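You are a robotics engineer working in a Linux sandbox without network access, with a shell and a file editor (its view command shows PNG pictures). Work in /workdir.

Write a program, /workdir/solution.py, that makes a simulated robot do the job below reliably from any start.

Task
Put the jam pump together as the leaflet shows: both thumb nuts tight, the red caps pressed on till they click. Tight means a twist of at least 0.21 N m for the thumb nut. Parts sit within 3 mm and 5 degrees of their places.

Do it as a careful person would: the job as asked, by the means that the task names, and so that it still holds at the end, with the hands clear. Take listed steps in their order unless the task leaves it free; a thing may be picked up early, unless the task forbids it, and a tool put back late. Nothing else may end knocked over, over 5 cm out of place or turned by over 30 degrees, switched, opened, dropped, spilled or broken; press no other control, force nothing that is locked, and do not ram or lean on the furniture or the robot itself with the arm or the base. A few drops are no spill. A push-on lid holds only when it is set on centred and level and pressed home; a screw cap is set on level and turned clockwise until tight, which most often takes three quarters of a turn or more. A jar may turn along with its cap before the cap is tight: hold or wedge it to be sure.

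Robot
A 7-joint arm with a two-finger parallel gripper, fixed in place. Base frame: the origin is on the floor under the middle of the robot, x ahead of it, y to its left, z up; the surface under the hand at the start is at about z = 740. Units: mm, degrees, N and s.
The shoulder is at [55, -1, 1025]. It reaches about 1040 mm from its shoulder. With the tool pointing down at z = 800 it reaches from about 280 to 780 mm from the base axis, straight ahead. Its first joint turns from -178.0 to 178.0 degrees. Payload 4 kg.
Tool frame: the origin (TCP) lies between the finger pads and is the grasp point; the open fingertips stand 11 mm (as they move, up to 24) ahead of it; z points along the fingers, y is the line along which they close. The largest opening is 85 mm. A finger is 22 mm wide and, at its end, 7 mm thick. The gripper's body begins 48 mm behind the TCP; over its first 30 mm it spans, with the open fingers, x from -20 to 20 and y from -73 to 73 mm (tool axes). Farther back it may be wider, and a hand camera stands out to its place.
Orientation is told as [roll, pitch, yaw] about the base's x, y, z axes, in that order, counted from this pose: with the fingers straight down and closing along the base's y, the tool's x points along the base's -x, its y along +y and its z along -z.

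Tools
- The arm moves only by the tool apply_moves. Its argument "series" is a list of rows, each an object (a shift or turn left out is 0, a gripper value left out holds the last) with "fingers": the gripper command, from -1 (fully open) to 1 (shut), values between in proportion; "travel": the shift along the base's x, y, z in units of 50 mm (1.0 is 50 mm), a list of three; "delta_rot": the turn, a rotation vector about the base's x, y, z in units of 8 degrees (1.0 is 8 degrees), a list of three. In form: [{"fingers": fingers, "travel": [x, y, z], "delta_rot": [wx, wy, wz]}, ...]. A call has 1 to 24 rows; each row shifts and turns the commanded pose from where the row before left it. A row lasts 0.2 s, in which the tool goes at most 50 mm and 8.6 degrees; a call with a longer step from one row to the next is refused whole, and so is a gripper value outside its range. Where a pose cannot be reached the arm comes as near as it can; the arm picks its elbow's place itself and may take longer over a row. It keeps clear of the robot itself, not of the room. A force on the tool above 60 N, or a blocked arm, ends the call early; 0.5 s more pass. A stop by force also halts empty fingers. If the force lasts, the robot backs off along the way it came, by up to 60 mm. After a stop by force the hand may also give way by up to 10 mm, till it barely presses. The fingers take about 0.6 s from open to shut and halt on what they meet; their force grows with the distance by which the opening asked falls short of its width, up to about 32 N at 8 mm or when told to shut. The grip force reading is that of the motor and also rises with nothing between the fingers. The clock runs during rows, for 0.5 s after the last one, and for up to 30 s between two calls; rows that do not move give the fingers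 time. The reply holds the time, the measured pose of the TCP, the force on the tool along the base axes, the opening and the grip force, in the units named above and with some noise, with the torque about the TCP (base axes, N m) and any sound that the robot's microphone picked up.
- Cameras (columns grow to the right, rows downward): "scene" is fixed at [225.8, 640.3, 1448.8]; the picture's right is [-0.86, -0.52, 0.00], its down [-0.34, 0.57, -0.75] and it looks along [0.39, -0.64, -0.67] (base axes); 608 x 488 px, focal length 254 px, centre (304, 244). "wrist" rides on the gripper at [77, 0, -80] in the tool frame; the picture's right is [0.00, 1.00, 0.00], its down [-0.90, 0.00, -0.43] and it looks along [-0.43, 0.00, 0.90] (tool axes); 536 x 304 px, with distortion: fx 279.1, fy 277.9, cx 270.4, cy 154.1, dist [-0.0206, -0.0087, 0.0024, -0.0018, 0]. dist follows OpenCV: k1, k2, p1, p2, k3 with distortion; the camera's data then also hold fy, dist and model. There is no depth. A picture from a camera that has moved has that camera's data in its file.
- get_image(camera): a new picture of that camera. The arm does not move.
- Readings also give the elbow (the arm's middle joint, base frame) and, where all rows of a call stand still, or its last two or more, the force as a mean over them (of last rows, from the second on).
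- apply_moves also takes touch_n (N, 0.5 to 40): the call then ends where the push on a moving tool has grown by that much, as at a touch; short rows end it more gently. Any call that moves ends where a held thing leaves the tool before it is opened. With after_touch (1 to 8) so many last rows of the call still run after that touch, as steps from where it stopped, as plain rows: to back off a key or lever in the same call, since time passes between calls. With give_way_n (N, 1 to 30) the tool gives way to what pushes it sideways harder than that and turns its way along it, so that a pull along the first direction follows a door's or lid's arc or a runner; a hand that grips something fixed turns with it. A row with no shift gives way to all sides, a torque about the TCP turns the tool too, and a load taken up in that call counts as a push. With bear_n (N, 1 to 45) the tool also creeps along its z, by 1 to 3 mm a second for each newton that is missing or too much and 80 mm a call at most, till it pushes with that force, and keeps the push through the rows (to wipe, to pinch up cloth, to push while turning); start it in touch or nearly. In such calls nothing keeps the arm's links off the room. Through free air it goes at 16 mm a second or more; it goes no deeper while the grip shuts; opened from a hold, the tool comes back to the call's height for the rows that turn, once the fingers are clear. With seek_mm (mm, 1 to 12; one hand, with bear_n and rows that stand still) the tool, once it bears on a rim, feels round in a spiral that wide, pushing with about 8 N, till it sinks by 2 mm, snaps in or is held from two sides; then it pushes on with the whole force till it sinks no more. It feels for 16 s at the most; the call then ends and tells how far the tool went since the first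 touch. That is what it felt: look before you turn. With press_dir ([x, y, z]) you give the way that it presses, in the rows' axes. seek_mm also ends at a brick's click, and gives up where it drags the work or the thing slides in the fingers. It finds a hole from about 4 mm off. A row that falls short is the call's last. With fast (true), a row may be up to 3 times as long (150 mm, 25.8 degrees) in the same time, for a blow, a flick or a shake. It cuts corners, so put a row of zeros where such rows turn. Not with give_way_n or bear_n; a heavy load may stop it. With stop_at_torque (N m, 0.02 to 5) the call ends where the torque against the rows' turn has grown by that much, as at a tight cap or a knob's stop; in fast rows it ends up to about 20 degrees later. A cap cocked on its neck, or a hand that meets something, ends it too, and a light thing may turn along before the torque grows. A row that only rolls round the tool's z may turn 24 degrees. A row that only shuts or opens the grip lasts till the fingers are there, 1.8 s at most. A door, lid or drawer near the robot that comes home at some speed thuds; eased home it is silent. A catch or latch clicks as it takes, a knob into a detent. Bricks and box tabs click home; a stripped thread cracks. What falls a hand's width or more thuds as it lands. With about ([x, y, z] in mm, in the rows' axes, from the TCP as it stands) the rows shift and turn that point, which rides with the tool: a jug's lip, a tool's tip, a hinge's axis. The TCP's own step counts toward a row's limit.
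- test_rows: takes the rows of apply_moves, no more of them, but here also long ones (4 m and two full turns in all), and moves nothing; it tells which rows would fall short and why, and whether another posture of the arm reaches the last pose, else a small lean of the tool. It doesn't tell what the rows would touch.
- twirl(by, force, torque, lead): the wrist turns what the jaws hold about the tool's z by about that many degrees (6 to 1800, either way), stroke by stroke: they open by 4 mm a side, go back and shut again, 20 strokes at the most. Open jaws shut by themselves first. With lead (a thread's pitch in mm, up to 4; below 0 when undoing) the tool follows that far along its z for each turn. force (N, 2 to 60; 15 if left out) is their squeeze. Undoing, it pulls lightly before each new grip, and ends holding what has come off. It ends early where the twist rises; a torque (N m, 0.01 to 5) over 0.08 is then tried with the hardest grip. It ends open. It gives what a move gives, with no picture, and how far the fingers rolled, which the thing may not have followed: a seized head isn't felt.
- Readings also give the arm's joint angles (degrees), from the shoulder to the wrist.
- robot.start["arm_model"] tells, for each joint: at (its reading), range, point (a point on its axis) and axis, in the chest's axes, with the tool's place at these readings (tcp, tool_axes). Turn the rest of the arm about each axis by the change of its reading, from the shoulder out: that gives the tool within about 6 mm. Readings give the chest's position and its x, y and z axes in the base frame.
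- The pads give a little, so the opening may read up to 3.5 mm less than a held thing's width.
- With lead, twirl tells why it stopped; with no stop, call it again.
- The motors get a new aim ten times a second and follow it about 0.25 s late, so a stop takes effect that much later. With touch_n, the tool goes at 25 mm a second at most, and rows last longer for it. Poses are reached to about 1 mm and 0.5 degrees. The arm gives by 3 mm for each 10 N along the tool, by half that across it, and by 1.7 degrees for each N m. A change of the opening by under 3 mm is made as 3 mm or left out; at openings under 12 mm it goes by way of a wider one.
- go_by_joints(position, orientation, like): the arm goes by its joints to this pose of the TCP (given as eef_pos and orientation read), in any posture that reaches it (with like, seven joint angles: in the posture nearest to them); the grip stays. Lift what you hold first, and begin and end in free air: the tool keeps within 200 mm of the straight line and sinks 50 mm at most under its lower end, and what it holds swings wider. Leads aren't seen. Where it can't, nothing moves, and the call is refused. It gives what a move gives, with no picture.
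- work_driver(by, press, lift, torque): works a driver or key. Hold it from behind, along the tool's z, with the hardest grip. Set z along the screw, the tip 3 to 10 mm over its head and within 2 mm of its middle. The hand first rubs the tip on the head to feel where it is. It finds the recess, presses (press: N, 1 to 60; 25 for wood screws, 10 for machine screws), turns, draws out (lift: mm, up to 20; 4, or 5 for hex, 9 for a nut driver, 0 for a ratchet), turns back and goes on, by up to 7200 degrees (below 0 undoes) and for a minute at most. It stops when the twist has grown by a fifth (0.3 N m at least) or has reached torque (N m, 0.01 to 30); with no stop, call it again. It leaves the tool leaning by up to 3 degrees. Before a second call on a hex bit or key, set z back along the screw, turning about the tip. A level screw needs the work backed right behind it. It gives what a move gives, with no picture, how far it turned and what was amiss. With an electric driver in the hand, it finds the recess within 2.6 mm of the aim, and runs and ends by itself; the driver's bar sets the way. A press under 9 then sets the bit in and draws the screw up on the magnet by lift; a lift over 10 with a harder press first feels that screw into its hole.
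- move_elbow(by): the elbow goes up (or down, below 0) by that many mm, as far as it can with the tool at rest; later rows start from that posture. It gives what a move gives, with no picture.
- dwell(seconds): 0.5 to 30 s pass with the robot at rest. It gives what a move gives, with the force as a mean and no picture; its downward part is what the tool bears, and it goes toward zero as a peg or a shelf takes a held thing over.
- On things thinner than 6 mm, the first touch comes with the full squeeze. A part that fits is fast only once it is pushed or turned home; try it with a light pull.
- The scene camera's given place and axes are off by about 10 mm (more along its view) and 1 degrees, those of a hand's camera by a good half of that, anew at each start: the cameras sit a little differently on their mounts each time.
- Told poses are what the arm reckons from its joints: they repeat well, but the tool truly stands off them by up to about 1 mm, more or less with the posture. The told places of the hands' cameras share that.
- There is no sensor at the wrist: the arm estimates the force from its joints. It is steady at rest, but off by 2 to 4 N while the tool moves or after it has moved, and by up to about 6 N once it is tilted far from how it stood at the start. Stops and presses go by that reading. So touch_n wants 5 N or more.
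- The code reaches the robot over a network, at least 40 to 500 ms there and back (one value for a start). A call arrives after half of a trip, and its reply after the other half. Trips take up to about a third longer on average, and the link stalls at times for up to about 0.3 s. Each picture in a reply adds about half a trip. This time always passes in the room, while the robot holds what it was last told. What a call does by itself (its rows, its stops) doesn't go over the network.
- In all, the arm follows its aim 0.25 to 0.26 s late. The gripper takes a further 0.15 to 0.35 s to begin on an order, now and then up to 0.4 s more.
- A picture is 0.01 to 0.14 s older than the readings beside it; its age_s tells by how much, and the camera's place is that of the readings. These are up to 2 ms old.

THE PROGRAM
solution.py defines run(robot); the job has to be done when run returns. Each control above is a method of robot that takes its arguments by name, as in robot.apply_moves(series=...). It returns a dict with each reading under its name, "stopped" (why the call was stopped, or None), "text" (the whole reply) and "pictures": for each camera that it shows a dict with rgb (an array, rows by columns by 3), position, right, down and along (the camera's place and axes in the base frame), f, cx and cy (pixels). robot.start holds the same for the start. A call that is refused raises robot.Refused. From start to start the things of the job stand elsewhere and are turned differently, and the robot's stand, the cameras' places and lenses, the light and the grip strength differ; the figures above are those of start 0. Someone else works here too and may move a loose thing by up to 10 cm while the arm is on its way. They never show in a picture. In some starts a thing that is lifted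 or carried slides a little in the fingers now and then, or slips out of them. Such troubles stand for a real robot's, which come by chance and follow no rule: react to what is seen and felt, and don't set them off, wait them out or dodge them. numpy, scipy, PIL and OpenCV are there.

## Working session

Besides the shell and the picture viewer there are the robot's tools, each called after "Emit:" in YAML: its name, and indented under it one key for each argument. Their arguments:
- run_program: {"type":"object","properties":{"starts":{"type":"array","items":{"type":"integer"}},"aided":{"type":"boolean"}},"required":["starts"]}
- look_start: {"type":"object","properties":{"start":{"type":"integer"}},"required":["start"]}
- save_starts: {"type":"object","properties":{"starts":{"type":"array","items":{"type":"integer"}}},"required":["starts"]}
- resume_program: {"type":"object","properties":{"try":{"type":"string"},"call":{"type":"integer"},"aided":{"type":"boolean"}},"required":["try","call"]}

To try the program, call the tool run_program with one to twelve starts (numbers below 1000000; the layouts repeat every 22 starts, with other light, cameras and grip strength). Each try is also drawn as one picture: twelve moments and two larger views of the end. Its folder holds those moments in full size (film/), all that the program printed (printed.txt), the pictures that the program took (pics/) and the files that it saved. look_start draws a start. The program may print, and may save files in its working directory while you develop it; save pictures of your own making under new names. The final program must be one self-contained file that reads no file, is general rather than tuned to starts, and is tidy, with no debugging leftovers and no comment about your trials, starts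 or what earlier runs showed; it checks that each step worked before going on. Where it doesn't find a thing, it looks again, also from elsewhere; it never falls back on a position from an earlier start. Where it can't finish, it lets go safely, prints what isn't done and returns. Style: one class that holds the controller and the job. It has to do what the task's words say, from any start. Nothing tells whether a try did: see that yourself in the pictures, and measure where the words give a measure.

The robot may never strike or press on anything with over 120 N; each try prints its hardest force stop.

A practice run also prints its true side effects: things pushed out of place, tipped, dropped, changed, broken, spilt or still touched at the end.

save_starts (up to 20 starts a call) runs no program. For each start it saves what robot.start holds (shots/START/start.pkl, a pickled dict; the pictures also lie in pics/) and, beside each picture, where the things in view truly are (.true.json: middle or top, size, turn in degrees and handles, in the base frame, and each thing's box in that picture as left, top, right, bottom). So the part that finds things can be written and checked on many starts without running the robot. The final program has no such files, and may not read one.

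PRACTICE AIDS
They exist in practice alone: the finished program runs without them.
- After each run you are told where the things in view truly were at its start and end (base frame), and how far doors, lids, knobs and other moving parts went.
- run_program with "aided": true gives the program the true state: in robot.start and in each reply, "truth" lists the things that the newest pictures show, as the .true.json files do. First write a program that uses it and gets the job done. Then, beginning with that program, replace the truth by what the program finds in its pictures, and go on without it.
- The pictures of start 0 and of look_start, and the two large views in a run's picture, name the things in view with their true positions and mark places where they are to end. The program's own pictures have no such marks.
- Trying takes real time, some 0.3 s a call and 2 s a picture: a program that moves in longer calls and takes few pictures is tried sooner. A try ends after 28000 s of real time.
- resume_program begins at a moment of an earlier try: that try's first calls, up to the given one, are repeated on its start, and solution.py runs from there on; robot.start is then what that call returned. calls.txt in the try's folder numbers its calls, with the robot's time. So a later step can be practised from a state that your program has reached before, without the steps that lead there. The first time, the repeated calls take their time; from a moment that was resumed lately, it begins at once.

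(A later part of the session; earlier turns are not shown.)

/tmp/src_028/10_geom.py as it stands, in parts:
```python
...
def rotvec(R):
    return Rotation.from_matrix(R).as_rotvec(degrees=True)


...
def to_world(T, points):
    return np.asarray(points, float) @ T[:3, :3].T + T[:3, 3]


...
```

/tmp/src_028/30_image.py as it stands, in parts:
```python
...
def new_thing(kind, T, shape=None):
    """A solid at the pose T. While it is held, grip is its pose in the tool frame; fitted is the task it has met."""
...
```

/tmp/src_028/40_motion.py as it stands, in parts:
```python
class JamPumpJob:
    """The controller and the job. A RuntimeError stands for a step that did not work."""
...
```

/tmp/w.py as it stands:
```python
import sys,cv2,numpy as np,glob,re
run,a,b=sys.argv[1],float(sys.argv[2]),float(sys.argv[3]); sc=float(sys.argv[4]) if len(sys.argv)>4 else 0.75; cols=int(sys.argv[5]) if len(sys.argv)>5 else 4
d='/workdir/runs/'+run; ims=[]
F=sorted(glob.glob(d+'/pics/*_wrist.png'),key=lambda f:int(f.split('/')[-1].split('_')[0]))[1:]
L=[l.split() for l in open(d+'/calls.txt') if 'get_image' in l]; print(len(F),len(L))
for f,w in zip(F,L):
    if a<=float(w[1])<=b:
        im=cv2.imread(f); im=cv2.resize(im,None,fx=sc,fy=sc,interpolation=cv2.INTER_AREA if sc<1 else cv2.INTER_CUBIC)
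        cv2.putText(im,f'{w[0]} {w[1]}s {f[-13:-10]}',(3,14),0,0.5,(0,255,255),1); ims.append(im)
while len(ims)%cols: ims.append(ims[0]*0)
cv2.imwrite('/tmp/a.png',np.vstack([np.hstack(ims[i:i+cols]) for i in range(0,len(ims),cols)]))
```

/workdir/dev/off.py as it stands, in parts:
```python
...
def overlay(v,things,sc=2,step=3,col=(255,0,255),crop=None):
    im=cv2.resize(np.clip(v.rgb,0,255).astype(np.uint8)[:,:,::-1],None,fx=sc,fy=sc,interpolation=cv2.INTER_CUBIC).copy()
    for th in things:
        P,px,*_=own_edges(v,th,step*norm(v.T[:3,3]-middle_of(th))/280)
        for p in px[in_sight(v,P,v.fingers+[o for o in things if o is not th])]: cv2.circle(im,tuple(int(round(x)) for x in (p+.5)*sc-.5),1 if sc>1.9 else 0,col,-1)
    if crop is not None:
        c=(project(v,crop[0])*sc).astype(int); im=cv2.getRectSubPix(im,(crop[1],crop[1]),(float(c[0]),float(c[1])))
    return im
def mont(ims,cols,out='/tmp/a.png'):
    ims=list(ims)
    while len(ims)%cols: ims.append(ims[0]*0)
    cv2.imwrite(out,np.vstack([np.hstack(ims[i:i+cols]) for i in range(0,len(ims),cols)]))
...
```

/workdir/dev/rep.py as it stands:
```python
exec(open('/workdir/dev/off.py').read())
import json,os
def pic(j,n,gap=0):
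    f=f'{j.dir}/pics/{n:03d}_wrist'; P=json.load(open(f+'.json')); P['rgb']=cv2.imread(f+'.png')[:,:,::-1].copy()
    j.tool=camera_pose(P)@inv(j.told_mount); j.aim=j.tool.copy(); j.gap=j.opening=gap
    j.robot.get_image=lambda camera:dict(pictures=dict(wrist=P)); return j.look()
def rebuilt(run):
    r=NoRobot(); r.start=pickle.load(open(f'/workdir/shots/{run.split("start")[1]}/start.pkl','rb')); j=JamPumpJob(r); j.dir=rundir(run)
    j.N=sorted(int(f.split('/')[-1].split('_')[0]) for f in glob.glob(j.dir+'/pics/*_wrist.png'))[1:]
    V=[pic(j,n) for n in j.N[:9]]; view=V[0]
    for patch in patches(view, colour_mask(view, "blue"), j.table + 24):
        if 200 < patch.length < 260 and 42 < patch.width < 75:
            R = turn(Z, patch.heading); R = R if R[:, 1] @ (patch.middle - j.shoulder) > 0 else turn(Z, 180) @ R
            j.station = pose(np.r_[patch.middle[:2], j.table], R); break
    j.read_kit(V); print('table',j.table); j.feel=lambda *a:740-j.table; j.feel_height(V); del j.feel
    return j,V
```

View /tmp/a.png

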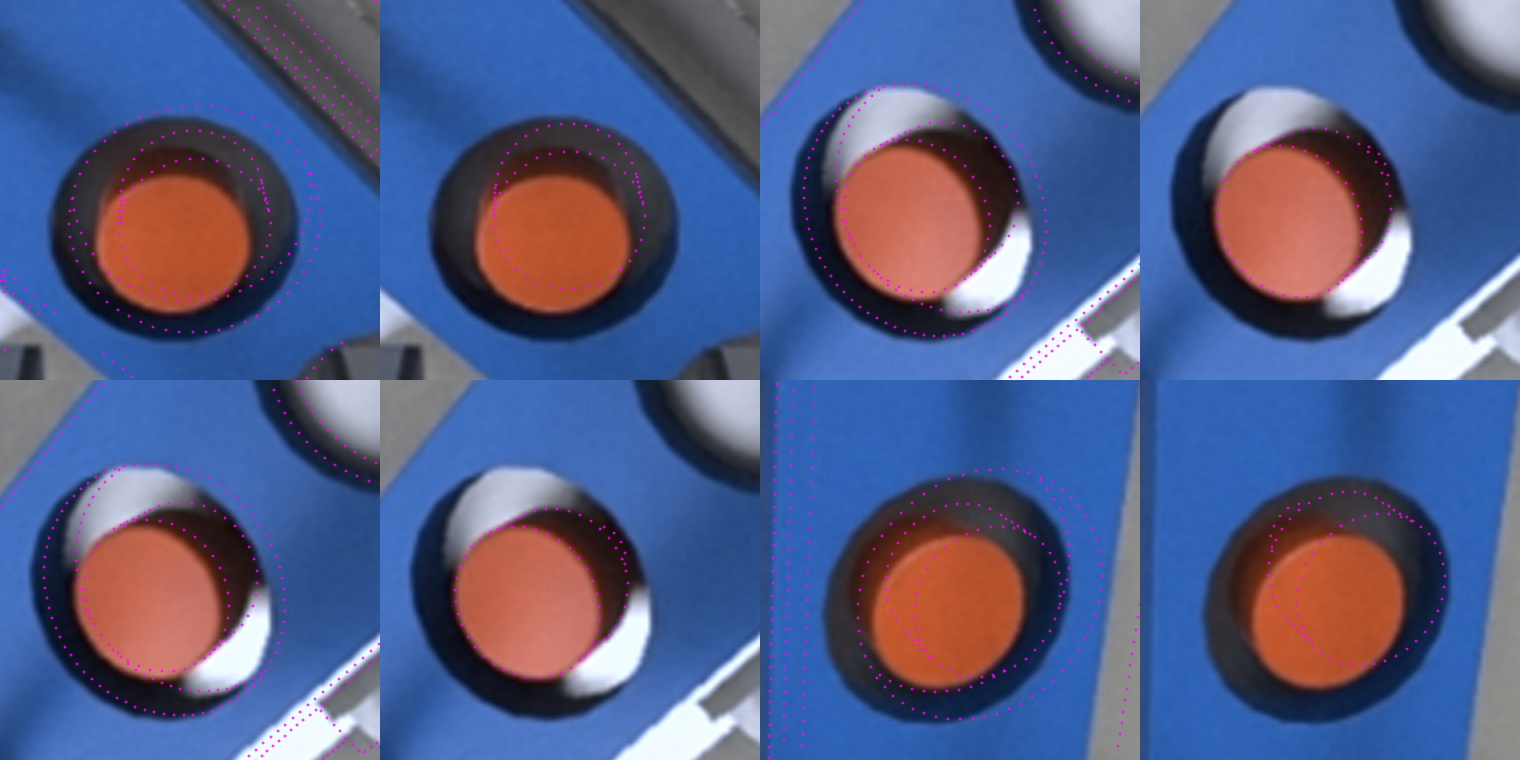

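```bash
cd /workdir; cat > /tmp/t7.py <<'EOF'
exec(open('/workdir/dev/rep.py').read())
orig=JamPumpJob.calibrate
def cal(s,things,views,reaches=(5,5,4,3,3,2,1.5),*a,**k):
    for r in reaches:
        orig(s,things,views,(r,),*a,**k); D=inv(s.told_mount)@s.mount; print(r,D[:3,3],rotvec(D[:3,:3]),round(s.table,1))
JamPumpJob.calibrate=cal
j,V=rebuilt('029_start166')
ims=[]
for i in (0,7):
    v=V[i]; f=v.fingers; ims.append(overlay(v,j.things[:5],1.5)); v.fingers=[]
    im=overlay(v,[new_thing('shut pads',v.tool)],4,crop=(to_world(v.tool,Z*8),456)); ims.append(np.hstack([im,np.zeros((456,804-456,3),np.uint8)])); v.fingers=f
mont(ims,2)
EOF
python3 /tmp/t7.py; grep -h SURVEY runs/02[2356]_*/log.txt | sed 's/.*mount//' | tr -s ' ' | paste -sd' '
```

```text
26 [-5.25  6.11 -2.55] [ 1.    0.53 -0.09] 740.9
18 [-5.28  7.37 -3.41] [ 1.1   0.53 -0.17] 741.8
12 [-5.29  7.25 -3.38] [ 1.09  0.53 -0.17] 741.6
8 [-5.26  7.06 -3.3 ] [ 1.07  0.53 -0.17] 741.4
6 [-5.24  6.91 -3.23] [ 1.05  0.53 -0.17] 741.2
4 [-5.23  6.89 -3.18] [ 1.05  0.52 -0.17] 741.1
3 [-5.2   6.87 -3.16] [ 1.04  0.52 -0.17] 741.0
2 [-5.19  6.91 -3.17] [ 1.04  0.52 -0.17] 741.0
5 [-5.51  6.59 -3.13] [ 1.    0.51 -0.2 ] 740.9
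5 [-6.41  5.97 -2.84] [ 0.97  0.59 -0.2 ] 740.4
4 [-7.03  5.5  -2.58] [ 0.95  0.66 -0.2 ] 740.0
3 [-7.29  5.25 -2.4 ] [ 0.93  0.7  -0.2 ] 739.7
3 [-7.52  4.78 -2.1 ] [ 0.9   0.73 -0.2 ] 739.2
2 [-7.61  4.48 -1.97] [ 0.88  0.75 -0.21] 739.0
1.5 [-7.65  4.22 -1.92] [ 0.86  0.76 -0.21] 738.8
table 738.8023133992443
2 [-7.72  4.07 -2.21] [ 0.83  0.77 -0.2 ] 740.0
1.5 [-7.74  3.97 -2.37] [ 0.82  0.78 -0.2 ] 740.0
1.5 [-7.76  3.91 -2.48] [ 0.81  0.79 -0.2 ] 740.0
 [-2.87 4.81 1.52]  [-2.72 -2.13 -8.43]  [ 4.15 2.57 -2.88]  [ -2.06 5.9 -19.13]  [-1.91 5. 7.55]  [-1.62 -8.35 8.53]  [ 5.01 -1.75 -6.53]  [ 1.2 1.78 -15.03]  [ 0.59 -6.88 -18.64]  [ 4. -2.77 6.3 ]  [ 0.29 0.59 -0.36]  [-1.06 2.35 8.28]  [ -0.53 3.09 -10.86]  [-6.94 2.45 -1.77]  [ 0.81 -7.64 0.9 ]  [ 2.2 -0.31 -2.72]  [-5.63 -3.09 0.51]  [ 3.14 -1.44 1.25]  [-1.47 0.97 10.05]  [-6.34 2.54 2.29]  [ 6.92 1.17 17.48]  [ -0.16 -10.77 13.02]  [-4.94 -2.27 3.61]  [ 4.17 6.86 -2.06]  [-2.05 5.35 18.21]  [4.41 4.31 3.57]  [ 2.85 -3.72 6.41]  [ 3.62 0.49 -1.25]  [ 2.11 -1.13 -0.34]  [-2.77 -3.83 8.87]  [ 2.69 -1.06 -0.77]  [-2.24 1.42 -8.35]  [-0.96 2.8 3.94]  [ 7.39 2.72 -2.57]  [ 2.69 -4.6 5.11]  [ 2.25 4.89 -0.67]  [5.75 2.48 7.46]  [-3.98 -8.99 6.29]  [-1.26 4.47 -4.22]  [ 0.27 1.31 -0.1 ]  [-0.74 -3.11 -5.45]  [ 1.14 -3.78 1.36]  [-5.29 3.59 -1.81]  [-6.52 -1.41 -8.01]  [ 5.48 -1.63 -2.15]  [-0.47 -0.91 -1.3 ]  [ 3.93 3.18 14.88]  [ 6.44 -1.71 -0.32]
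```

View /tmp/a.png

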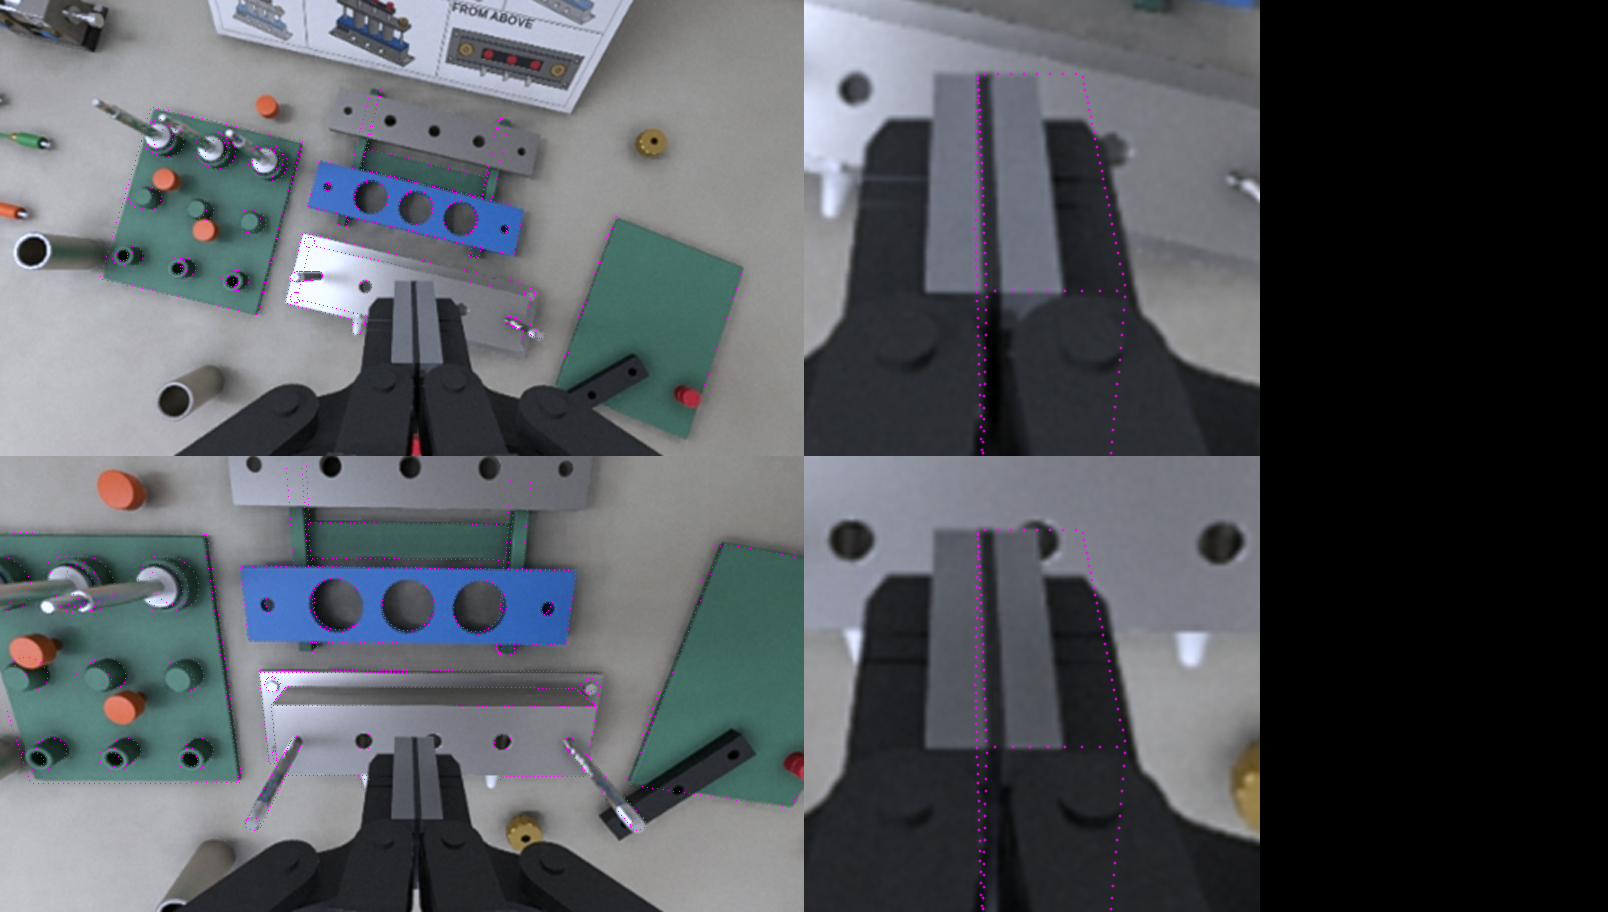

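```bash
cd /workdir; awk '$2>480 && /get_image/{printf "%s(%s) ",$1,$2}' runs/029_start171/calls.txt; python3 /tmp/w.py 029_start171 570 715
```

```text
212(483.8) 219(494.9) 221(498.6) 222(499.6) 224(502.9) 226(507.8) 228(515.7) 233(523.1) 236(531.2) 244(543.5) 246(549.1) 247(550.2) 249(554.8) 251(559.4) 253(568.8) 258(576.1) 261(584.6) 267(594.8) 269(599.3) 270(600.5) 272(604.5) 274(609.0) 276(618.1) 281(625.9) 284(632.5) 292(647.3) 296(656.3) 301(664.5) 303(669.9) 305(679.1) 307(682.0) 309(684.9) 311(718.4) 313(721.5) 315(724.9) 317(728.1) 319(731.2) 321(765.0) 323(770.3) 325(778.0) 327(781.8) 329(784.6) 331(788.3) 333(791.4) 335(793.9) 337(796.6) 339(799.1) 341(803.0) 343(806.5) 345(809.3) 347(812.5) 349(815.0) 351(818.5) 353(821.2) 355(824.3) 357(827.6) 359(830.3) 361(863.6) 363(868.0) 123 123
```

View /tmp/a.png

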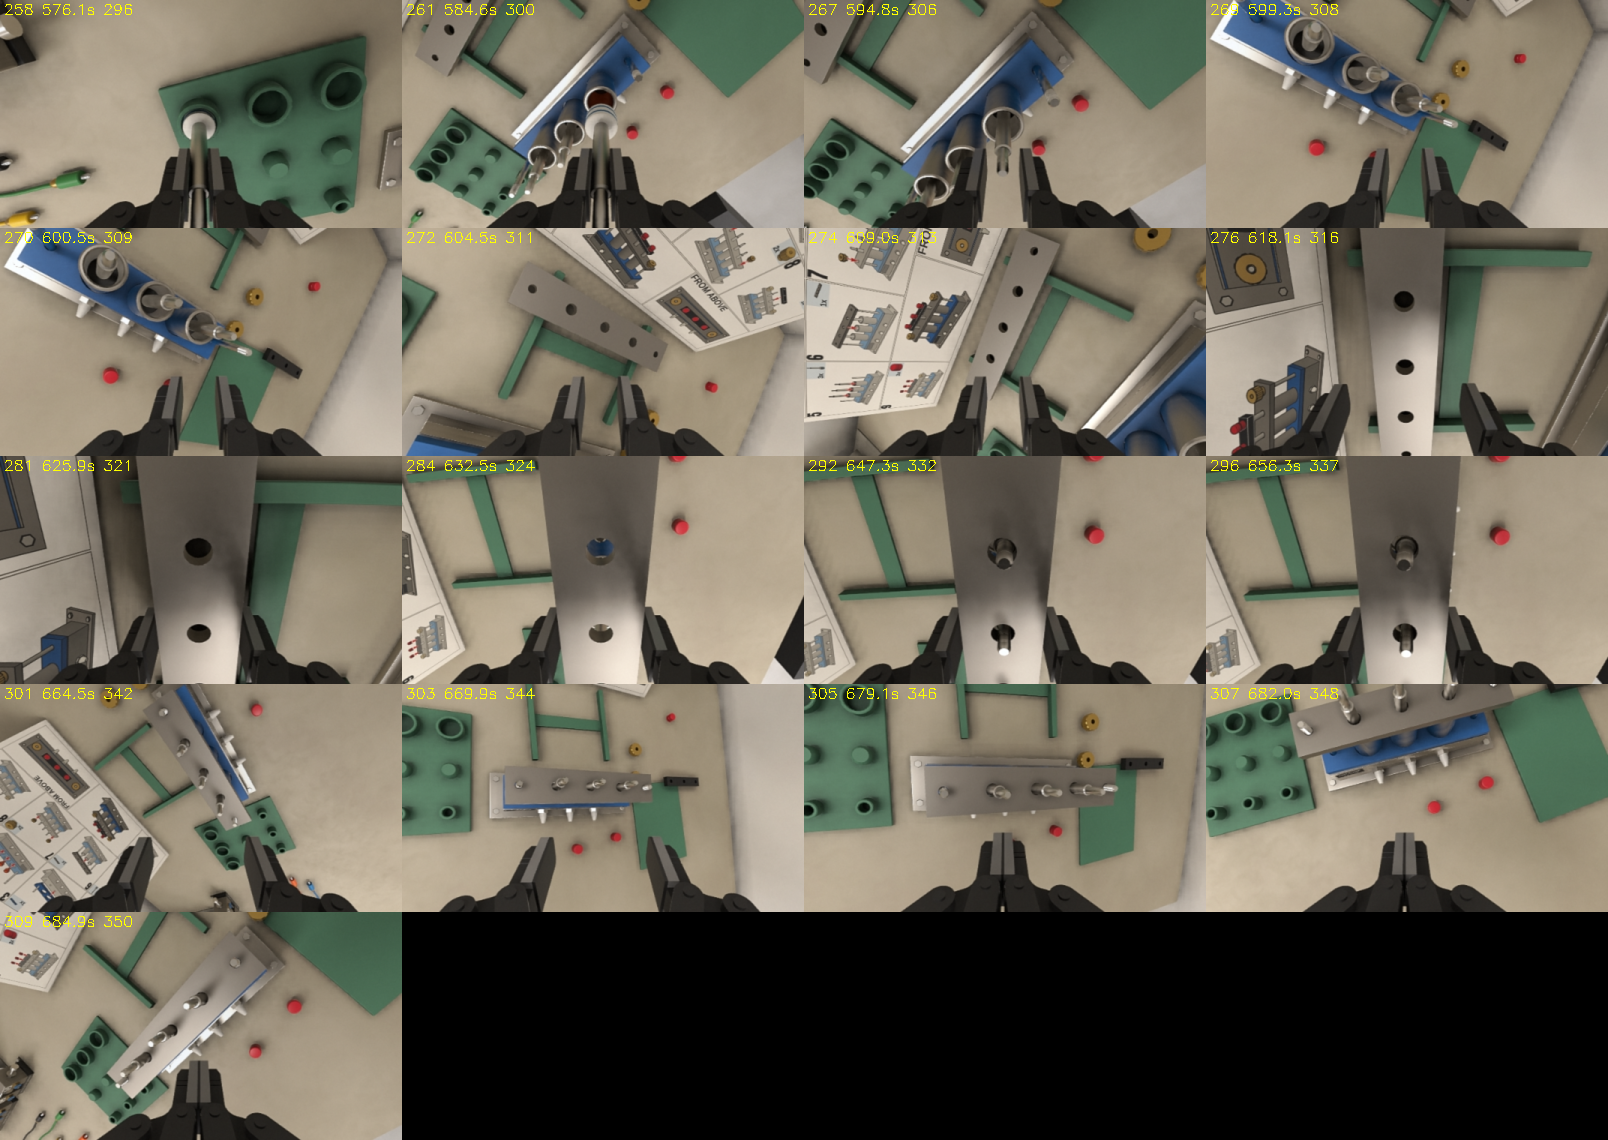

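```bash
cd /workdir; cat src/50_survey.py
```

```text
    # ------------------------------------------------------------ looking

    def look(self):
        """Takes a picture with the hand camera."""
        picture = self.command("get_image", camera="wrist")["pictures"]["wrist"]
        self.tool = pose(self.tool[:3, 3], camera_pose(picture)[:3, :3] @ self.told_mount[:3, :3].T)
        view = new_view(picture, self.tool @ self.mount)
        self.balance = table_balance(view.rgb) if self.balance is None else self.balance
        view.rgb *= self.balance
        view.tool, view.fingers = self.tool, [new_thing("fingers", self.tool, finger_shape(self.gap))]
        return view

    def look_at(self, target, distance, side=0.0, lean=0.0):
        self.travel(self.viewpoint(np.asarray(target, float), distance, side, lean))
        return self.look()

    def find_station(self):
        """Finds the blue seat plate; its frame, with y away from the robot, tells where the kit is."""
        picture = self.robot.start["pictures"]["scene"]
        scene = new_view(picture, camera_pose(picture))
        scene.rgb *= table_balance(scene.rgb)
        blue = sorted(patches(scene, colour_mask(scene, "blue"), self.table + 24, 5), key=lambda p: -p.area)
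        arms = [p.middle - self.shoulder for p in blue if 30 < p.width < 110 and p.length < 300]
        hints = [heading(arm) for arm in arms if 350 < norm(arm[:2]) < 850][:1]
        for bearing in hints + [heading(self.tool[:3, 3] - self.shoulder), 0, -45, -90, 45, 90]:
            R = turn(Z, bearing) @ turn(Y, -30) @ turn(Z, 180) @ FINGERS_DOWN
            self.go_by_joints(pose(np.r_[self.shoulder[:2], self.table + 360] + turn(Z, bearing) @ X * 480, R))
            self.set_opening(0)
            self.balance = None
            view = self.look()
            for patch in patches(view, colour_mask(view, "blue"), self.table + 24):
                if 200 < patch.length < 260 and 42 < patch.width < 75:
                    R = turn(Z, patch.heading)
                    R = R if R[:, 1] @ (patch.middle - self.shoulder) > 0 else turn(Z, 180) @ R
                    self.station = pose(np.r_[patch.middle[:2], self.table], R)
                    return view
        raise RuntimeError("the pump kit was not found")

    def calibrate(self, things, views, reaches=(5, 5, 4, 3, 3, 2, 1.5), height_spread=2.0, pads=True):
        """Fits the camera's mount, the table's height and the places of things on it to the pictures.
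        Once the mount is roughly known, the shut pads in the pictures pin it down near the TCP.
        """
        spread = np.r_[6, 6, 6, np.radians((0.7, 0.7, 0.7)), height_spread, np.tile((20, 20, 0.2), len(things))]
        for reach in reaches:
            stiffness, pull = np.diag(spread ** -2.0), np.zeros(len(spread))
            for view in views:
                for i, thing in enumerate(things + [new_thing("shut pads", view.tool)] * pads):
                    points, offsets, weights, gains = match_edges(view, thing, self.things, reach)
                    J, own = np.zeros((len(points), len(spread))), gains @ view.T[:3, :3]
                    J[:, :6] = np.c_[-own, -np.cross(to_local(view.T, points), own)]
                    if i < len(things):
                        spins = np.cross(points - thing.T[:3, 3], gains)[:, 2]
                        J[:, 6], J[:, 7 + 3 * i:10 + 3 * i] = gains[:, 2], np.c_[gains[:, :2], spins]
                    stiffness, pull = stiffness + J.T @ (J * weights[:, None]), pull + J.T @ (weights * offsets)
            step = np.linalg.solve(stiffness, pull)
            self.mount, self.table = self.mount @ nudged(np.eye(4), step[:6]), self.table + step[6]
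            for thing, (x, y, spin) in zip(things, step[7:].reshape(-1, 3)):
                thing.T = nudged(thing.T, np.array([x, y, step[6], 0, 0, spin]))
            for view in views:
                view.T = view.tool @ self.mount

    def find_fixture(self, kind, views, near, reach, R=np.eye(3)):
        """Finds a thing that stands on the table about in line with the kit, within reach of a place in it."""
        evidences = [evidence(view, kind, self.things, self.table) for view in views]
        shifts, found = grid(reach, 5), []
        for spin in np.arange(-21, 22, 3):
            thing = new_thing(kind, self.station @ pose((*near, 0), turn(Z, spin) @ R))
            quality = support(thing, evidences, shifts, sharp=False)
            thing.T, thing.quality = shifted(thing.T, shifts[quality.argmax()]), quality.max()
            found.append(thing)
        thing = max(found, key=lambda t: t.quality)
        fit(thing, views, self.things, ON_LEVEL)
        self.things.append(thing)
        return thing

    def read_kit(self, views):
        seat = new_thing("seat plate", self.station @ pose(Z * 14))
        self.things = [seat]
        self.calibrate([seat], views, (26, 18, 12, 8, 6, 4, 3, 2), pads=False)
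        self.station = pose(np.r_[seat.T[:2, 3], self.table], seat.T[:3, :3])
        self.body = self.find_fixture("body", views[::2], (0, -100), 90)
        self.station = self.body.T @ pose(Y * 100)
        self.rack = self.find_fixture("rack", views[::2], (-250, -60), 130)
        self.calibrate([seat, self.rack, self.body], views)
        self.station = self.body.T @ pose(Y * 100)
        self.find_fixture("mat", views[:4], (250, -60), 130)
        self.find_fixture("rest", views[::2], (0, 45), 90)
        leaflet = self.find_fixture("leaflet", views, (0, 155), 110, turn(X, 64))
        self.things[-1] = new_thing("leaflet stand", leaflet.T)
        self.things += [new_thing("next station", self.station), new_thing("wall", self.station)]

    def overview(self):
        """Pictures of the whole station from above."""
        self.opening, views = 0, []
        for across, away, tilt in OVERVIEWS:
            R = self.station[:3, :3] @ turn(Z, 90) @ turn(Y, -tilt) @ turn(Z, 180) @ FINGERS_DOWN
            self.travel(self.raised(pose(to_world(self.station, (across, away, 400)) - R @ self.mount[:3, 3], R), 0))
            views.append(self.look())
        return views

    def feel(self, point, leeway=7.0):
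        """Touches a surface with the shut fingers. Gives how far it lies above a point."""
        self.opening = 0
        self.travel(self.pointing_down_at(point + Z * leeway, 0))
        left = self.advance(-Z * (leeway + 7), push=5, mm=2)
        height = self.tool[2, 3] - fingertip(0) - point[2]
        self.back_off(20)
        if left < 1.5:
            raise RuntimeError("nothing is felt where it should be")
        return height

    def feel_height(self, views):
        """Touches the top of the pump body and calibrates the camera again with the height that was felt."""
        error = self.feel(to_world(self.body.T, (25, 0, 46)))
        if abs(error) < 4:
            self.table += error
            for thing in self.things:
                thing.T = shifted(thing.T, Z * error)
            self.calibrate([*self.of_kind("seat plate"), self.rack, self.body], views, (2, 1.5, 1.5), 1e-3)
            self.station = self.body.T @ pose(Y * 100)

    def survey(self):
        """Finds the kit, calibrates the camera on it and finds the loose parts."""
        views = [self.find_station()]
        self.things = [new_thing("leaflet", self.station @ pose(Y * 150, turn(X, 50))),
                       new_thing("kit", self.station, [box(1000, 600, 0, 140)]), new_thing("wall", self.station)]
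        views += self.overview()
        for across, side, lean in ((-80, 180, 25), (0, 90, 15), (30, 0, 25)):
            target = to_world(self.station, (across, -30, 30))
            views.append(self.look_at(target, 295, heading(self.station[:3, 0]) + side, lean))
        self.read_kit(views)
        self.feel_height(views)
        self.find_parts(views)

    def relief(self, known):
        """A function that gives the height of the known things, or of the table, under shifted points."""
        top = SimpleNamespace(T=self.station @ pose(Z * 1e5, FINGERS_DOWN), f=np.full(2, 5e4),
                              c=np.array([320, 260]), size=np.array([640, 520]))
        rays, depth, _ = render(top, known, self.table)
        heights = top.T[2, 3] + rays[..., 2] * depth

        def under(points, shifts):
            cells = [np.round(project(top, at)).astype(int) @ (1, top.size[0]) for at in (points, points[0] + shifts)]
            return heights.take(cells[0] - cells[0][0] + cells[1][:, None], mode="clip")
        return under

    def search(self, kind, views, wanted, known, near=None, reach=None, area=KIT_AREA):
        """Looks in the pictures for parts of a kind, all over an area or near a place. Gives the best ones first."""
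        evidences = [evidence(view, kind, known, self.table) for view in views]
        under, span = self.relief(known), new_thing(kind, None).span
        if near is None:
            cues = np.vstack([e.cues for e in evidences])
            local = to_local(self.station, cues)
            cues = cues[((local > (*area[0], -200)) & (local < (*area[1], 200))).all(1)]
            places = crowds(cues, 0.45 * span + 6, 6 + 2 * wanted if kind in COLOURS else int(4000 / span))
        else:
            places = [near]
        reach, found = reach or 0.35 * span + 14, []
        for stage, turns in enumerate(attitudes(kind)):
            pool = [g for place in places for g in guesses(kind, turns, place, reach, evidences, under)]
            floors = (self.table, self.table + BOARD) if stage < 2 else ()
            for _ in range(wanted + 2 if near is None else 1):
                if pool:
                    first = max(pool, key=lambda g: g.quality)
                    group = sorted((g for g in pool if overlap(g, first)), key=lambda g: -g.quality)
                    pool = [g for g in pool if not overlap(g, first)]
                    fits = [f for g in group[:4 if near is None else 8] for f in refined(g, evidences, known, floors)]
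                    for guess in rocked(max(fits, key=lambda f: f.quality)) if stage and span > 60 else ():
                        fits += refined(guess, evidences, known, ())
                    found += fits
            found.sort(key=lambda part: -part.quality)
            found = [part for i, part in enumerate(found) if not any(overlap(part, other) for other in found[:i])]
            clear = [part for part in found if part.quality > CLEARLY[kind] + 0.1]
            if near is None and len(clear) >= wanted:
                break
            if near is None and stage == 1:
                places = [p for p in places if all(norm((p - middle_of(part))[:2]) > 0.7 * span for part in clear)][:6]
        return found

    def of_kind(self, kind):
        return [thing for thing in self.things if thing.kind == kind]

    def all_but(self, part):
        return [thing for thing in self.things if thing is not part]

    def find_parts(self, views):
        self.things += [new_thing("piston", self.rack.T @ pose((x, CUP_ROW, BOARD))) for x in CUPS]
        on_rest = to_world(self.of_kind("rest")[0].T, (0, 44, 19))
        self.things += self.search("clamp plate", views, 1, self.things, on_rest, 20)[:1]
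        for kind, count in (("yoke bar", 1), ("check valve", 3), ("rod cap", 3), ("thumb nut", 2), ("cylinder", 3)):
            for part in self.search(kind, views, count, self.things)[:count + 3]:
                if len(self.of_kind(kind)) < count and part.quality > 0:
                    self.things.append(part)
                    if part.quality < CLEARLY[kind] + 0.12 and not self.inspect(part):
                        self.things.pop()

    def look_closely(self, part, count=2):
        """Pictures of a part from sides that are far apart and from which little hides it.
        A part with a bore that lies on its side is looked at from its ends.
        """
        place = middle_of(part)
        points = to_world(part.T, hull_of(part.kind))
        sides = heading(self.shoulder - place) + np.arange(0, 360, 30)
        lying = part.kind in BORES and abs(part.T[2, 2]) < 0.6
        lean = 42 if lying else 28
        ways = np.array([turn(Z, side) @ turn(Y, lean) @ Z for side in sides])
        merit = np.array([unhidden(place + 200 * way, points, self.all_but(part)).mean() for way in ways])
        merit += 1.5 * lying * np.abs(ways @ part.T[:3, 2]) - np.abs(np.abs(wrap(sides - sides[0])) - 60) / 600
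        views = []
        for _ in range(count):
            apart = np.abs(wrap(sides - heading((self.tool @ self.mount)[:3, 3] - place)))
            best = np.argmax(merit + np.minimum(apart, 110) / 150 if len(views) == count - 1 else merit - apart / 1500)
            views.append(self.look_at(place, 150 + 0.55 * part.span, sides[best], lean))
        return views

    def on_pump(self, part):
        return (np.abs(to_local(self.body.T, middle_of(part))[:2]) < (114, 20)).all() and abs(part.T[2, 2]) > 0.9

    def refits(self, part, views):
        """Fits of a part from where it is thought to be; one that is on the pump may hang there otherwise."""
        others = self.all_but(part)
        evidences = [evidence(view, part.kind, others, self.table) for view in views]
        found = list(refined(part, evidences, others, (bottom_of(part),) if part.level else ()))
        for guess in sorted(hanging(part, evidences), key=lambda g: -g.quality)[:3] if self.on_pump(part) else ():
            found += refined(guess, evidences, others, ())
        return found

    def inspect(self, part):
        """Looks at a part from close by and fits it anew. Tells whether it is there."""
        views = self.look_closely(part)
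        found = self.search(part.kind, views, 1, self.all_but(part), middle_of(part), 22) + self.refits(part, views)
        clear = [candidate for candidate in found if candidate.quality > CLEARLY[part.kind]]
        if clear:
            best = max(clear, key=lambda seen: seen.quality - 0.007 * norm(middle_of(seen) - middle_of(part)))
            part.T, part.level, part.quality = best.T, best.level, best.quality
        return bool(clear)

    def follow_rack(self):
        """Finds the rack anew and takes the pistons in it along. Tells whether it was found."""
        place, things = middle_of(self.rack), self.things
        views = [self.look_at(place, 340, heading(self.shoulder - place) + side, 20) for side in (-70, 70)]
        riders = [self.rack] + [piston for piston in self.of_kind("piston") if not piston.fitted]
        self.things = [thing for thing in things if all(thing is not rider for rider in riders)]
        seen = self.find_fixture("rack", views, to_local(self.station, place)[:2], 110)
        self.things, change = things, seen.T @ inv(self.rack.T)
        for rider in riders if seen.quality > 0.7 else ():
            rider.T = change @ rider.T
        return seen.quality > 0.7

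    def wider_looks(self, place):
        """Sets of pictures that show ever more: round a place, the whole station, and all of it from lower down."""
        self.opening = 0
        inward = heading(self.shoulder - place)
        yield [self.look_at(np.r_[place[:2], self.table + 20], 330, inward + side, 20) for side in (-90, 0, 90)]
        yield self.overview()
        spots = [(u * way, v, 20) for v, way in ((-270, 1), (-90, -1), (90, 1)) for u in range(-400, 401, 160)]
        yield [self.look_at(to_world(self.station, spot), 270, inward + 120 * i, 12) for i, spot in enumerate(spots)]

    def locate(self, kind):
        """A loose part of this kind, just seen from close by. Where one has gone, it is searched for."""
        loose = [part for part in self.of_kind(kind) if not part.fitted]
        place = middle_of(self.body)
        if loose:
            retries = np.array([0 if part.lost else max(part.tries - 1, 0) for part in loose])
            part = loose[np.argmin([norm(middle_of(part) - self.tool[:3, 3]) for part in loose] + 300 * retries)]
            if not part.lost and (self.inspect(part) or kind == "piston" and self.follow_rack() and self.inspect(part)):
                return part
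            self.things, place = self.all_but(part), middle_of(part)
        for views in self.wider_looks(place):
            for part in self.search(kind, views, 1, self.things, area=TABLE_AREA)[:3]:
                self.things.append(part)
                if part.quality > 0 and self.inspect(part):
                    return part
                self.things.pop()
        raise LookupError(f"no {kind} can be found")
```

```bash
cd /workdir; cat src/70_job.py; cat /tmp/t7.py; cat dev/rep.py
```

```text
    # ------------------------------------------------------------ the job

    def lower(self, part, step, drop, offset):
        """Slides the held part down from 4 mm over its entry, where it stands off its place by an offset.
        A plate with one end on a ledge tips in the fingers unfelt, so it is wiggled past each and looked at.
        Tells whether the part got deep enough to be let go.
        """
        home = shifted(self.aim, -Z * (step.entry + 4))
        centred = shifted(home, -offset)
        for ledge in step.ledges:
            self.ease(shifted(home, Z * (ledge - 1.5)))
            self.wiggle(-Z, 2.2)
            home = centred
            left = self.ease(shifted(home, Z * (ledge - 6.5)))
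            self.look_at_grip(part)
            if left > 4 or abs(angle(part.T[:3, 0], Z) - 90) > 2:
                return False
        return self.ease(shifted(home, Z * drop)) < step.sinks

    def slot_of(self, task):
        step, x = task
        return self.body.T @ pose((x, 0, step.z))

    def offsets(self, step):
        """Where beside its place a part is offered, try by try. The clamp plate has to find the piston rods first."""
        offsets = np.array([0 * X] + [turn(Z, 130 * i) @ self.body.T[:3, 1] * (1.2 + 0.3 * i) for i in range(3)])
        if step.kind != "clamp plate":
            return offsets
        rods = [(part.T - self.slot_of(part.fitted))[:3, 3] for part in self.of_kind("piston") if part.fitted]
        return 0.7 * offsets + (np.min(rods, 0) + np.max(rods, 0)) * (0.3, 0.3, 0)

    def insert(self, part, step, slot, plan):
        """Lines the held part up over its place and slides it in, trying a little to each side if it catches."""
        guide = min((thing for thing in self.of_kind(step.guide) if thing.fitted or thing is self.body),
                    key=lambda thing: norm(thing.T[:2, 3] - slot[:2, 3]))
        along = 0 if is_round(guide) else to_local(self.body.T, slot[:3, 3])[0]
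        goal, self.jostled = plan.goal, guide if step.kind == "piston" else None
        for offset in self.offsets(step):
            view = self.carry(part, shifted(goal, Z * (step.entry + 14)))
            seen = new_thing(guide.kind, guide.T)
            fit(seen, [view], self.all_but(guide), freedom((0.3 * X, 0.3 * Y), (0.05 * Z,)), (2.5, 1.5, 1.5))
            goal = pose(np.r_[to_world(seen.T, X * along)[:2], goal[2, 3]], goal[:3, :3])
            above = shifted(goal, offset + Z * (step.entry + 4)) @ inv(part.grip)
            lowest = shifted(above, Z * (plan.drop - step.entry - 4))
            if not self.reachable([above])[0] or self.hand_room([lowest], self.gap)[0] < -2.5:
                raise RuntimeError("the part has shifted too far in the fingers")
            self.settle(above, part.grip[:3, 3], degrees=2 if is_round(part) else 0.25)
            if self.lower(part, step, plan.drop, offset):
                self.let_go()
                expect_at(part, pose(np.r_[goal[:2, 3], slot[2, 3]], slot[:3, :3]))
                return
            self.lift(part)
        raise RuntimeError("the part does not go in")

    def screw(self, nut, degrees, traction=0.012):
        """Turns a nut down its stud by so many degrees. Tells whether it got tight before that, which
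        three strokes in a row have to show, since the arm's estimate of the twist is rough.
        Traction is the twist that the pads are trusted to pass on for each newton of grip.
        """
        width, stroke = width_of(nut.kind), degrees / np.ceil(degrees / 280)
        grasp = pose(nut.T[:3, 3] + Z * (8 + fingertip(width)), FINGERS_DOWN)
        grasp = grasp @ pose(R=turn(Z, self.posture(grasp[None])[0][0, 6] - stroke / 2))
        self.opening = width + 11
        self.travel(shifted(grasp, Z * 30))
        self.settle(shifted(grasp, Z * 16))
        if self.advance(-Z * 16) > 2.5:
            self.back_off()
            raise RuntimeError("the fingers do not get round the nut")
        refusals = 0
        for _ in range(24):
            self.set_opening(0)
            twist = float(np.clip(traction * self.reply["gripper_force"], TIGHT + 0.05, 2 * TIGHT))
            by, pace = (60, 8) if refusals else (min(stroke, degrees), 20)
            rolled = self.roll(by, PITCH, pace, stop_at_torque=twist)
            refusals = refusals + 1 if self.reply["stopped"] else 0
            degrees -= rolled
            nut.T = shifted(nut.T, -Z * rolled * PITCH / 360)
            self.set_opening(width + 11)
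            if refusals == 3 or degrees < 5 and not refusals:
                break
            self.roll(-rolled)
        self.back_off()
        return refusals == 3

    def run_down(self, nut, slot):
        """Turns a nut until it is felt to stand just over the clamp plate."""
        for _ in range(4):
            height = self.feel(to_world(slot, Z * nut.height), THREAD + 4)
            nut.T[2, 3] = slot[2, 3] + height
            if -3 < height < 1.4:
                return
            if height > 0:
                self.screw(nut, (min(height, THREAD) - 0.8) / PITCH * 360)
        raise RuntimeError("the nut does not run down its stud")

    def tighten_nuts(self):
        """Tightens the nuts in turn, since one alone would lever the clamp plate up. Tells whether both are tight."""
        nuts = sorted(self.of_kind("thumb nut"), key=lambda nut: norm(nut.T[:3, 3] - self.tool[:3, 3]))
        tight = []
        for i, nut in enumerate(nuts * 8):
            nut.T[2, 3] = top_of(self.of_kind("clamp plate")[0]) + 0.5
            tight.append(self.screw(nut, 270 if tight else 150, traction=0.012 - 0.0007 * max(i - 5, 0)))
            if all(tight[-2:]) and sum(tight) >= 3:
                return True
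        return False

    def press(self, cap):
        """Presses on a cap with the shut fingers until it has clicked and is firmly home."""
        self.opening = 0
        above = self.pointing_down_at(to_world(cap.T, Z * (cap.height + 7)), 0)
        self.travel(shifted(above, Z * 15))
        self.settle(above, mm=1)
        self.advance(-Z * 12, push=6, mm=1.5)
        for _ in range(10):
            self.move(shifted(self.aim, -Z * 2.5), mm=1.3, rest=2)
            if self.force[2] > (24 if self.clicked else 38):
                break
        self.back_off(50)
        if not self.clicked:
            raise RuntimeError("the cap did not click")

    def sits_at(self, part, slot):
        """Whether a part, as last seen, is in its place; nuts and caps may still have some way down to go."""
        tilt = angle(part.T[:3, 2], Z)
        tilt = min(tilt, 180 - tilt) if len(part.shape) == 1 else tilt
        miss = middle_of(part) - to_world(slot, Z * part.height / 2)
        miss[2] -= np.clip(miss[2], 0, {"thumb nut": THREAD, "rod cap": 2.5}.get(part.kind, 0))
        return norm(miss) < 3 and tilt < 1.5 + 220 / part.span

    def check(self, part, slot):
        """Looks whether a part that was just fitted is in its place. A piston hardly shows there, but can be felt."""
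        best = max(self.refits(part, [self.look(), *self.look_closely(part, 1)]), key=lambda seen: seen.quality)
        part.quality = best.quality
        if best.quality > 0.5 * CLEARLY[part.kind] and self.sits_at(best, slot):
            part.T = best.T
        elif part.kind != "piston" or abs(self.feel(to_world(slot, Z * part.height))) > 2.5:
            raise RuntimeError("the part is not seen in its place")

    def too_near(self, part):
        """Whether a loose part is in the way of the growing pump, or would be shut in by it."""
        pump = new_thing("pump", self.body.T, [box(230, 56, 44, 150), box(130, 28, 44, 180)])
        room = distance_to(pump.shape, to_local(pump.T, to_world(part.T, hull_of(part.kind)))).min()
        self.things.append(pump)
        shut_in = room < 70 and part.kind in ("thumb nut", "yoke bar", "rod cap") and not self.plan_detour(part)
        self.things.pop()
        return room < 2 or shut_in

    def clear_round_pump(self):
        """Moves one part that is too near the body to a free spot. Tells whether there was none."""
        for part in list(self.things):
            if is_loose(part) and part.tries < 2 and self.too_near(part):
                part.lost = not self.inspect(part)
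                if not part.lost:
                    self.move_aside(part)
                return False
        return True

    def review(self, cylinder):
        """Looks whether a cylinder has stayed in its place. If not, it and its piston have to be fitted again."""
        slot = self.slot_of(cylinder.fitted)
        for count in range(3):
            views = self.look_closely(cylinder, count) or [self.look()]
            if any(seen.quality > 0 and self.sits_at(seen, slot) for seen in self.refits(cylinder, views)):
                return
        for part in [cylinder, *self.of_kind("piston")]:
            if norm(part.T[:2, 3] - slot[:2, 3]) < 8:
                part.fitted = None

    def undone(self):
        return [task for task in TASKS if all(thing.fitted != task for thing in self.things)]

    def attempt(self):
        """Takes the next part one move nearer to its place. Tells whether it is there now."""
        if self.jostled and self.jostled.fitted:
            self.review(self.jostled)
        if self.jostled and not self.jostled.fitted and not self.clear_round_pump():
            return False
        self.jostled, task = None, self.undone()[0]
        step, slot = task[0], self.slot_of(task)
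        fallen = [part for part in self.of_kind(step.kind) if part.lost and norm(part.T[:2, 3] - slot[:2, 3]) < 8]
        part = expect_at(fallen[0], slot) if fallen else self.locate(step.kind)
        if not self.sits_at(part, slot):
            plan = self.plan(part, slot @ spins_of(step.kind), step.drops, step.entry)
            if not plan:
                self.move_aside(part)
                return False
            self.pick(part, plan)
            self.insert(part, step, slot, plan)
        self.check(part, slot)
        if step.kind == "thumb nut":
            self.run_down(part, slot)
        if step.kind == "rod cap":
            self.press(part)
        part.fitted = task
        return True

    def persist(self, aim, action):
        """Repeats an action until it tells that it is done."""
        self.setbacks = 0
        for _ in range(16):
            if self.reply["t"] > TIME_LIMIT:
                break
            try:
                if self.held:
                    self.put_away()
                self.straighten_arm()
                if action():
                    return
            except (RuntimeError, ValueError) as trouble:
                self.setbacks += 1
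                print(f"While trying to {aim}: {trouble}.")
        raise RuntimeError(f"it was not possible to {aim}")

    def withdraw(self):
        """Lets go of anything that is held and takes the hand well away from the pump."""
        try:
            if self.held:
                self.put_away()
            self.travel(self.raised(self.aim, self.table + 330))
        except RuntimeError as trouble:
            print(f"The hand could not withdraw: {trouble}")

    def run(self):
        try:
            self.survey()
            self.persist("make room round the pump", self.clear_round_pump)
            while self.undone():
                (step, x), self.clicked = self.undone()[0], False
                self.persist(f"fit a {step.kind}", self.attempt)
                if step.kind == "thumb nut" and x == step.places[-1]:
                    self.persist("tighten the nuts", self.tighten_nuts)
        except (RuntimeError, ValueError, LookupError) as trouble:
            print(f"Stopped: {trouble}. Not fitted: {', '.join(step.kind for step, _ in self.undone())}.")
        else:
            print("The jam pump is together, the nuts are tight and the caps have clicked.")
        self.withdraw()


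def run(robot):
    JamPumpJob(robot).run()
exec(open('/workdir/dev/rep.py').read())
orig=JamPumpJob.calibrate
def cal(s,things,views,reaches=(5,5,4,3,3,2,1.5),*a,**k):
    for r in reaches:
        orig(s,things,views,(r,),*a,**k); D=inv(s.told_mount)@s.mount; print(r,D[:3,3],rotvec(D[:3,:3]),round(s.table,1))
JamPumpJob.calibrate=cal
j,V=rebuilt('029_start166')
ims=[]
for i in (0,7):
    v=V[i]; f=v.fingers; ims.append(overlay(v,j.things[:5],1.5)); v.fingers=[]
    im=overlay(v,[new_thing('shut pads',v.tool)],4,crop=(to_world(v.tool,Z*8),456)); ims.append(np.hstack([im,np.zeros((456,804-456,3),np.uint8)])); v.fingers=f
mont(ims,2)
exec(open('/workdir/dev/off.py').read())
import json,os
def pic(j,n,gap=0):
    f=f'{j.dir}/pics/{n:03d}_wrist'; P=json.load(open(f+'.json')); P['rgb']=cv2.imread(f+'.png')[:,:,::-1].copy()
    j.tool=camera_pose(P)@inv(j.told_mount); j.aim=j.tool.copy(); j.gap=j.opening=gap
    j.robot.get_image=lambda camera:dict(pictures=dict(wrist=P)); return j.look()
def rebuilt(run):
    r=NoRobot(); r.start=pickle.load(open(f'/workdir/shots/{run.split("start")[1]}/start.pkl','rb')); j=JamPumpJob(r); j.dir=rundir(run)
    j.N=sorted(int(f.split('/')[-1].split('_')[0]) for f in glob.glob(j.dir+'/pics/*_wrist.png'))[1:]
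    V=[pic(j,n) for n in j.N[:9]]; view=V[0]
    for patch in patches(view, colour_mask(view, "blue"), j.table + 24):
        if 200 < patch.length < 260 and 42 < patch.width < 75:
            R = turn(Z, patch.heading); R = R if R[:, 1] @ (patch.middle - j.shoulder) > 0 else turn(Z, 180) @ R
            j.station = pose(np.r_[patch.middle[:2], j.table], R); break
    j.read_kit(V); print('table',j.table); j.feel=lambda *a:740-j.table; j.feel_height(V); del j.feel
    return j,V
```

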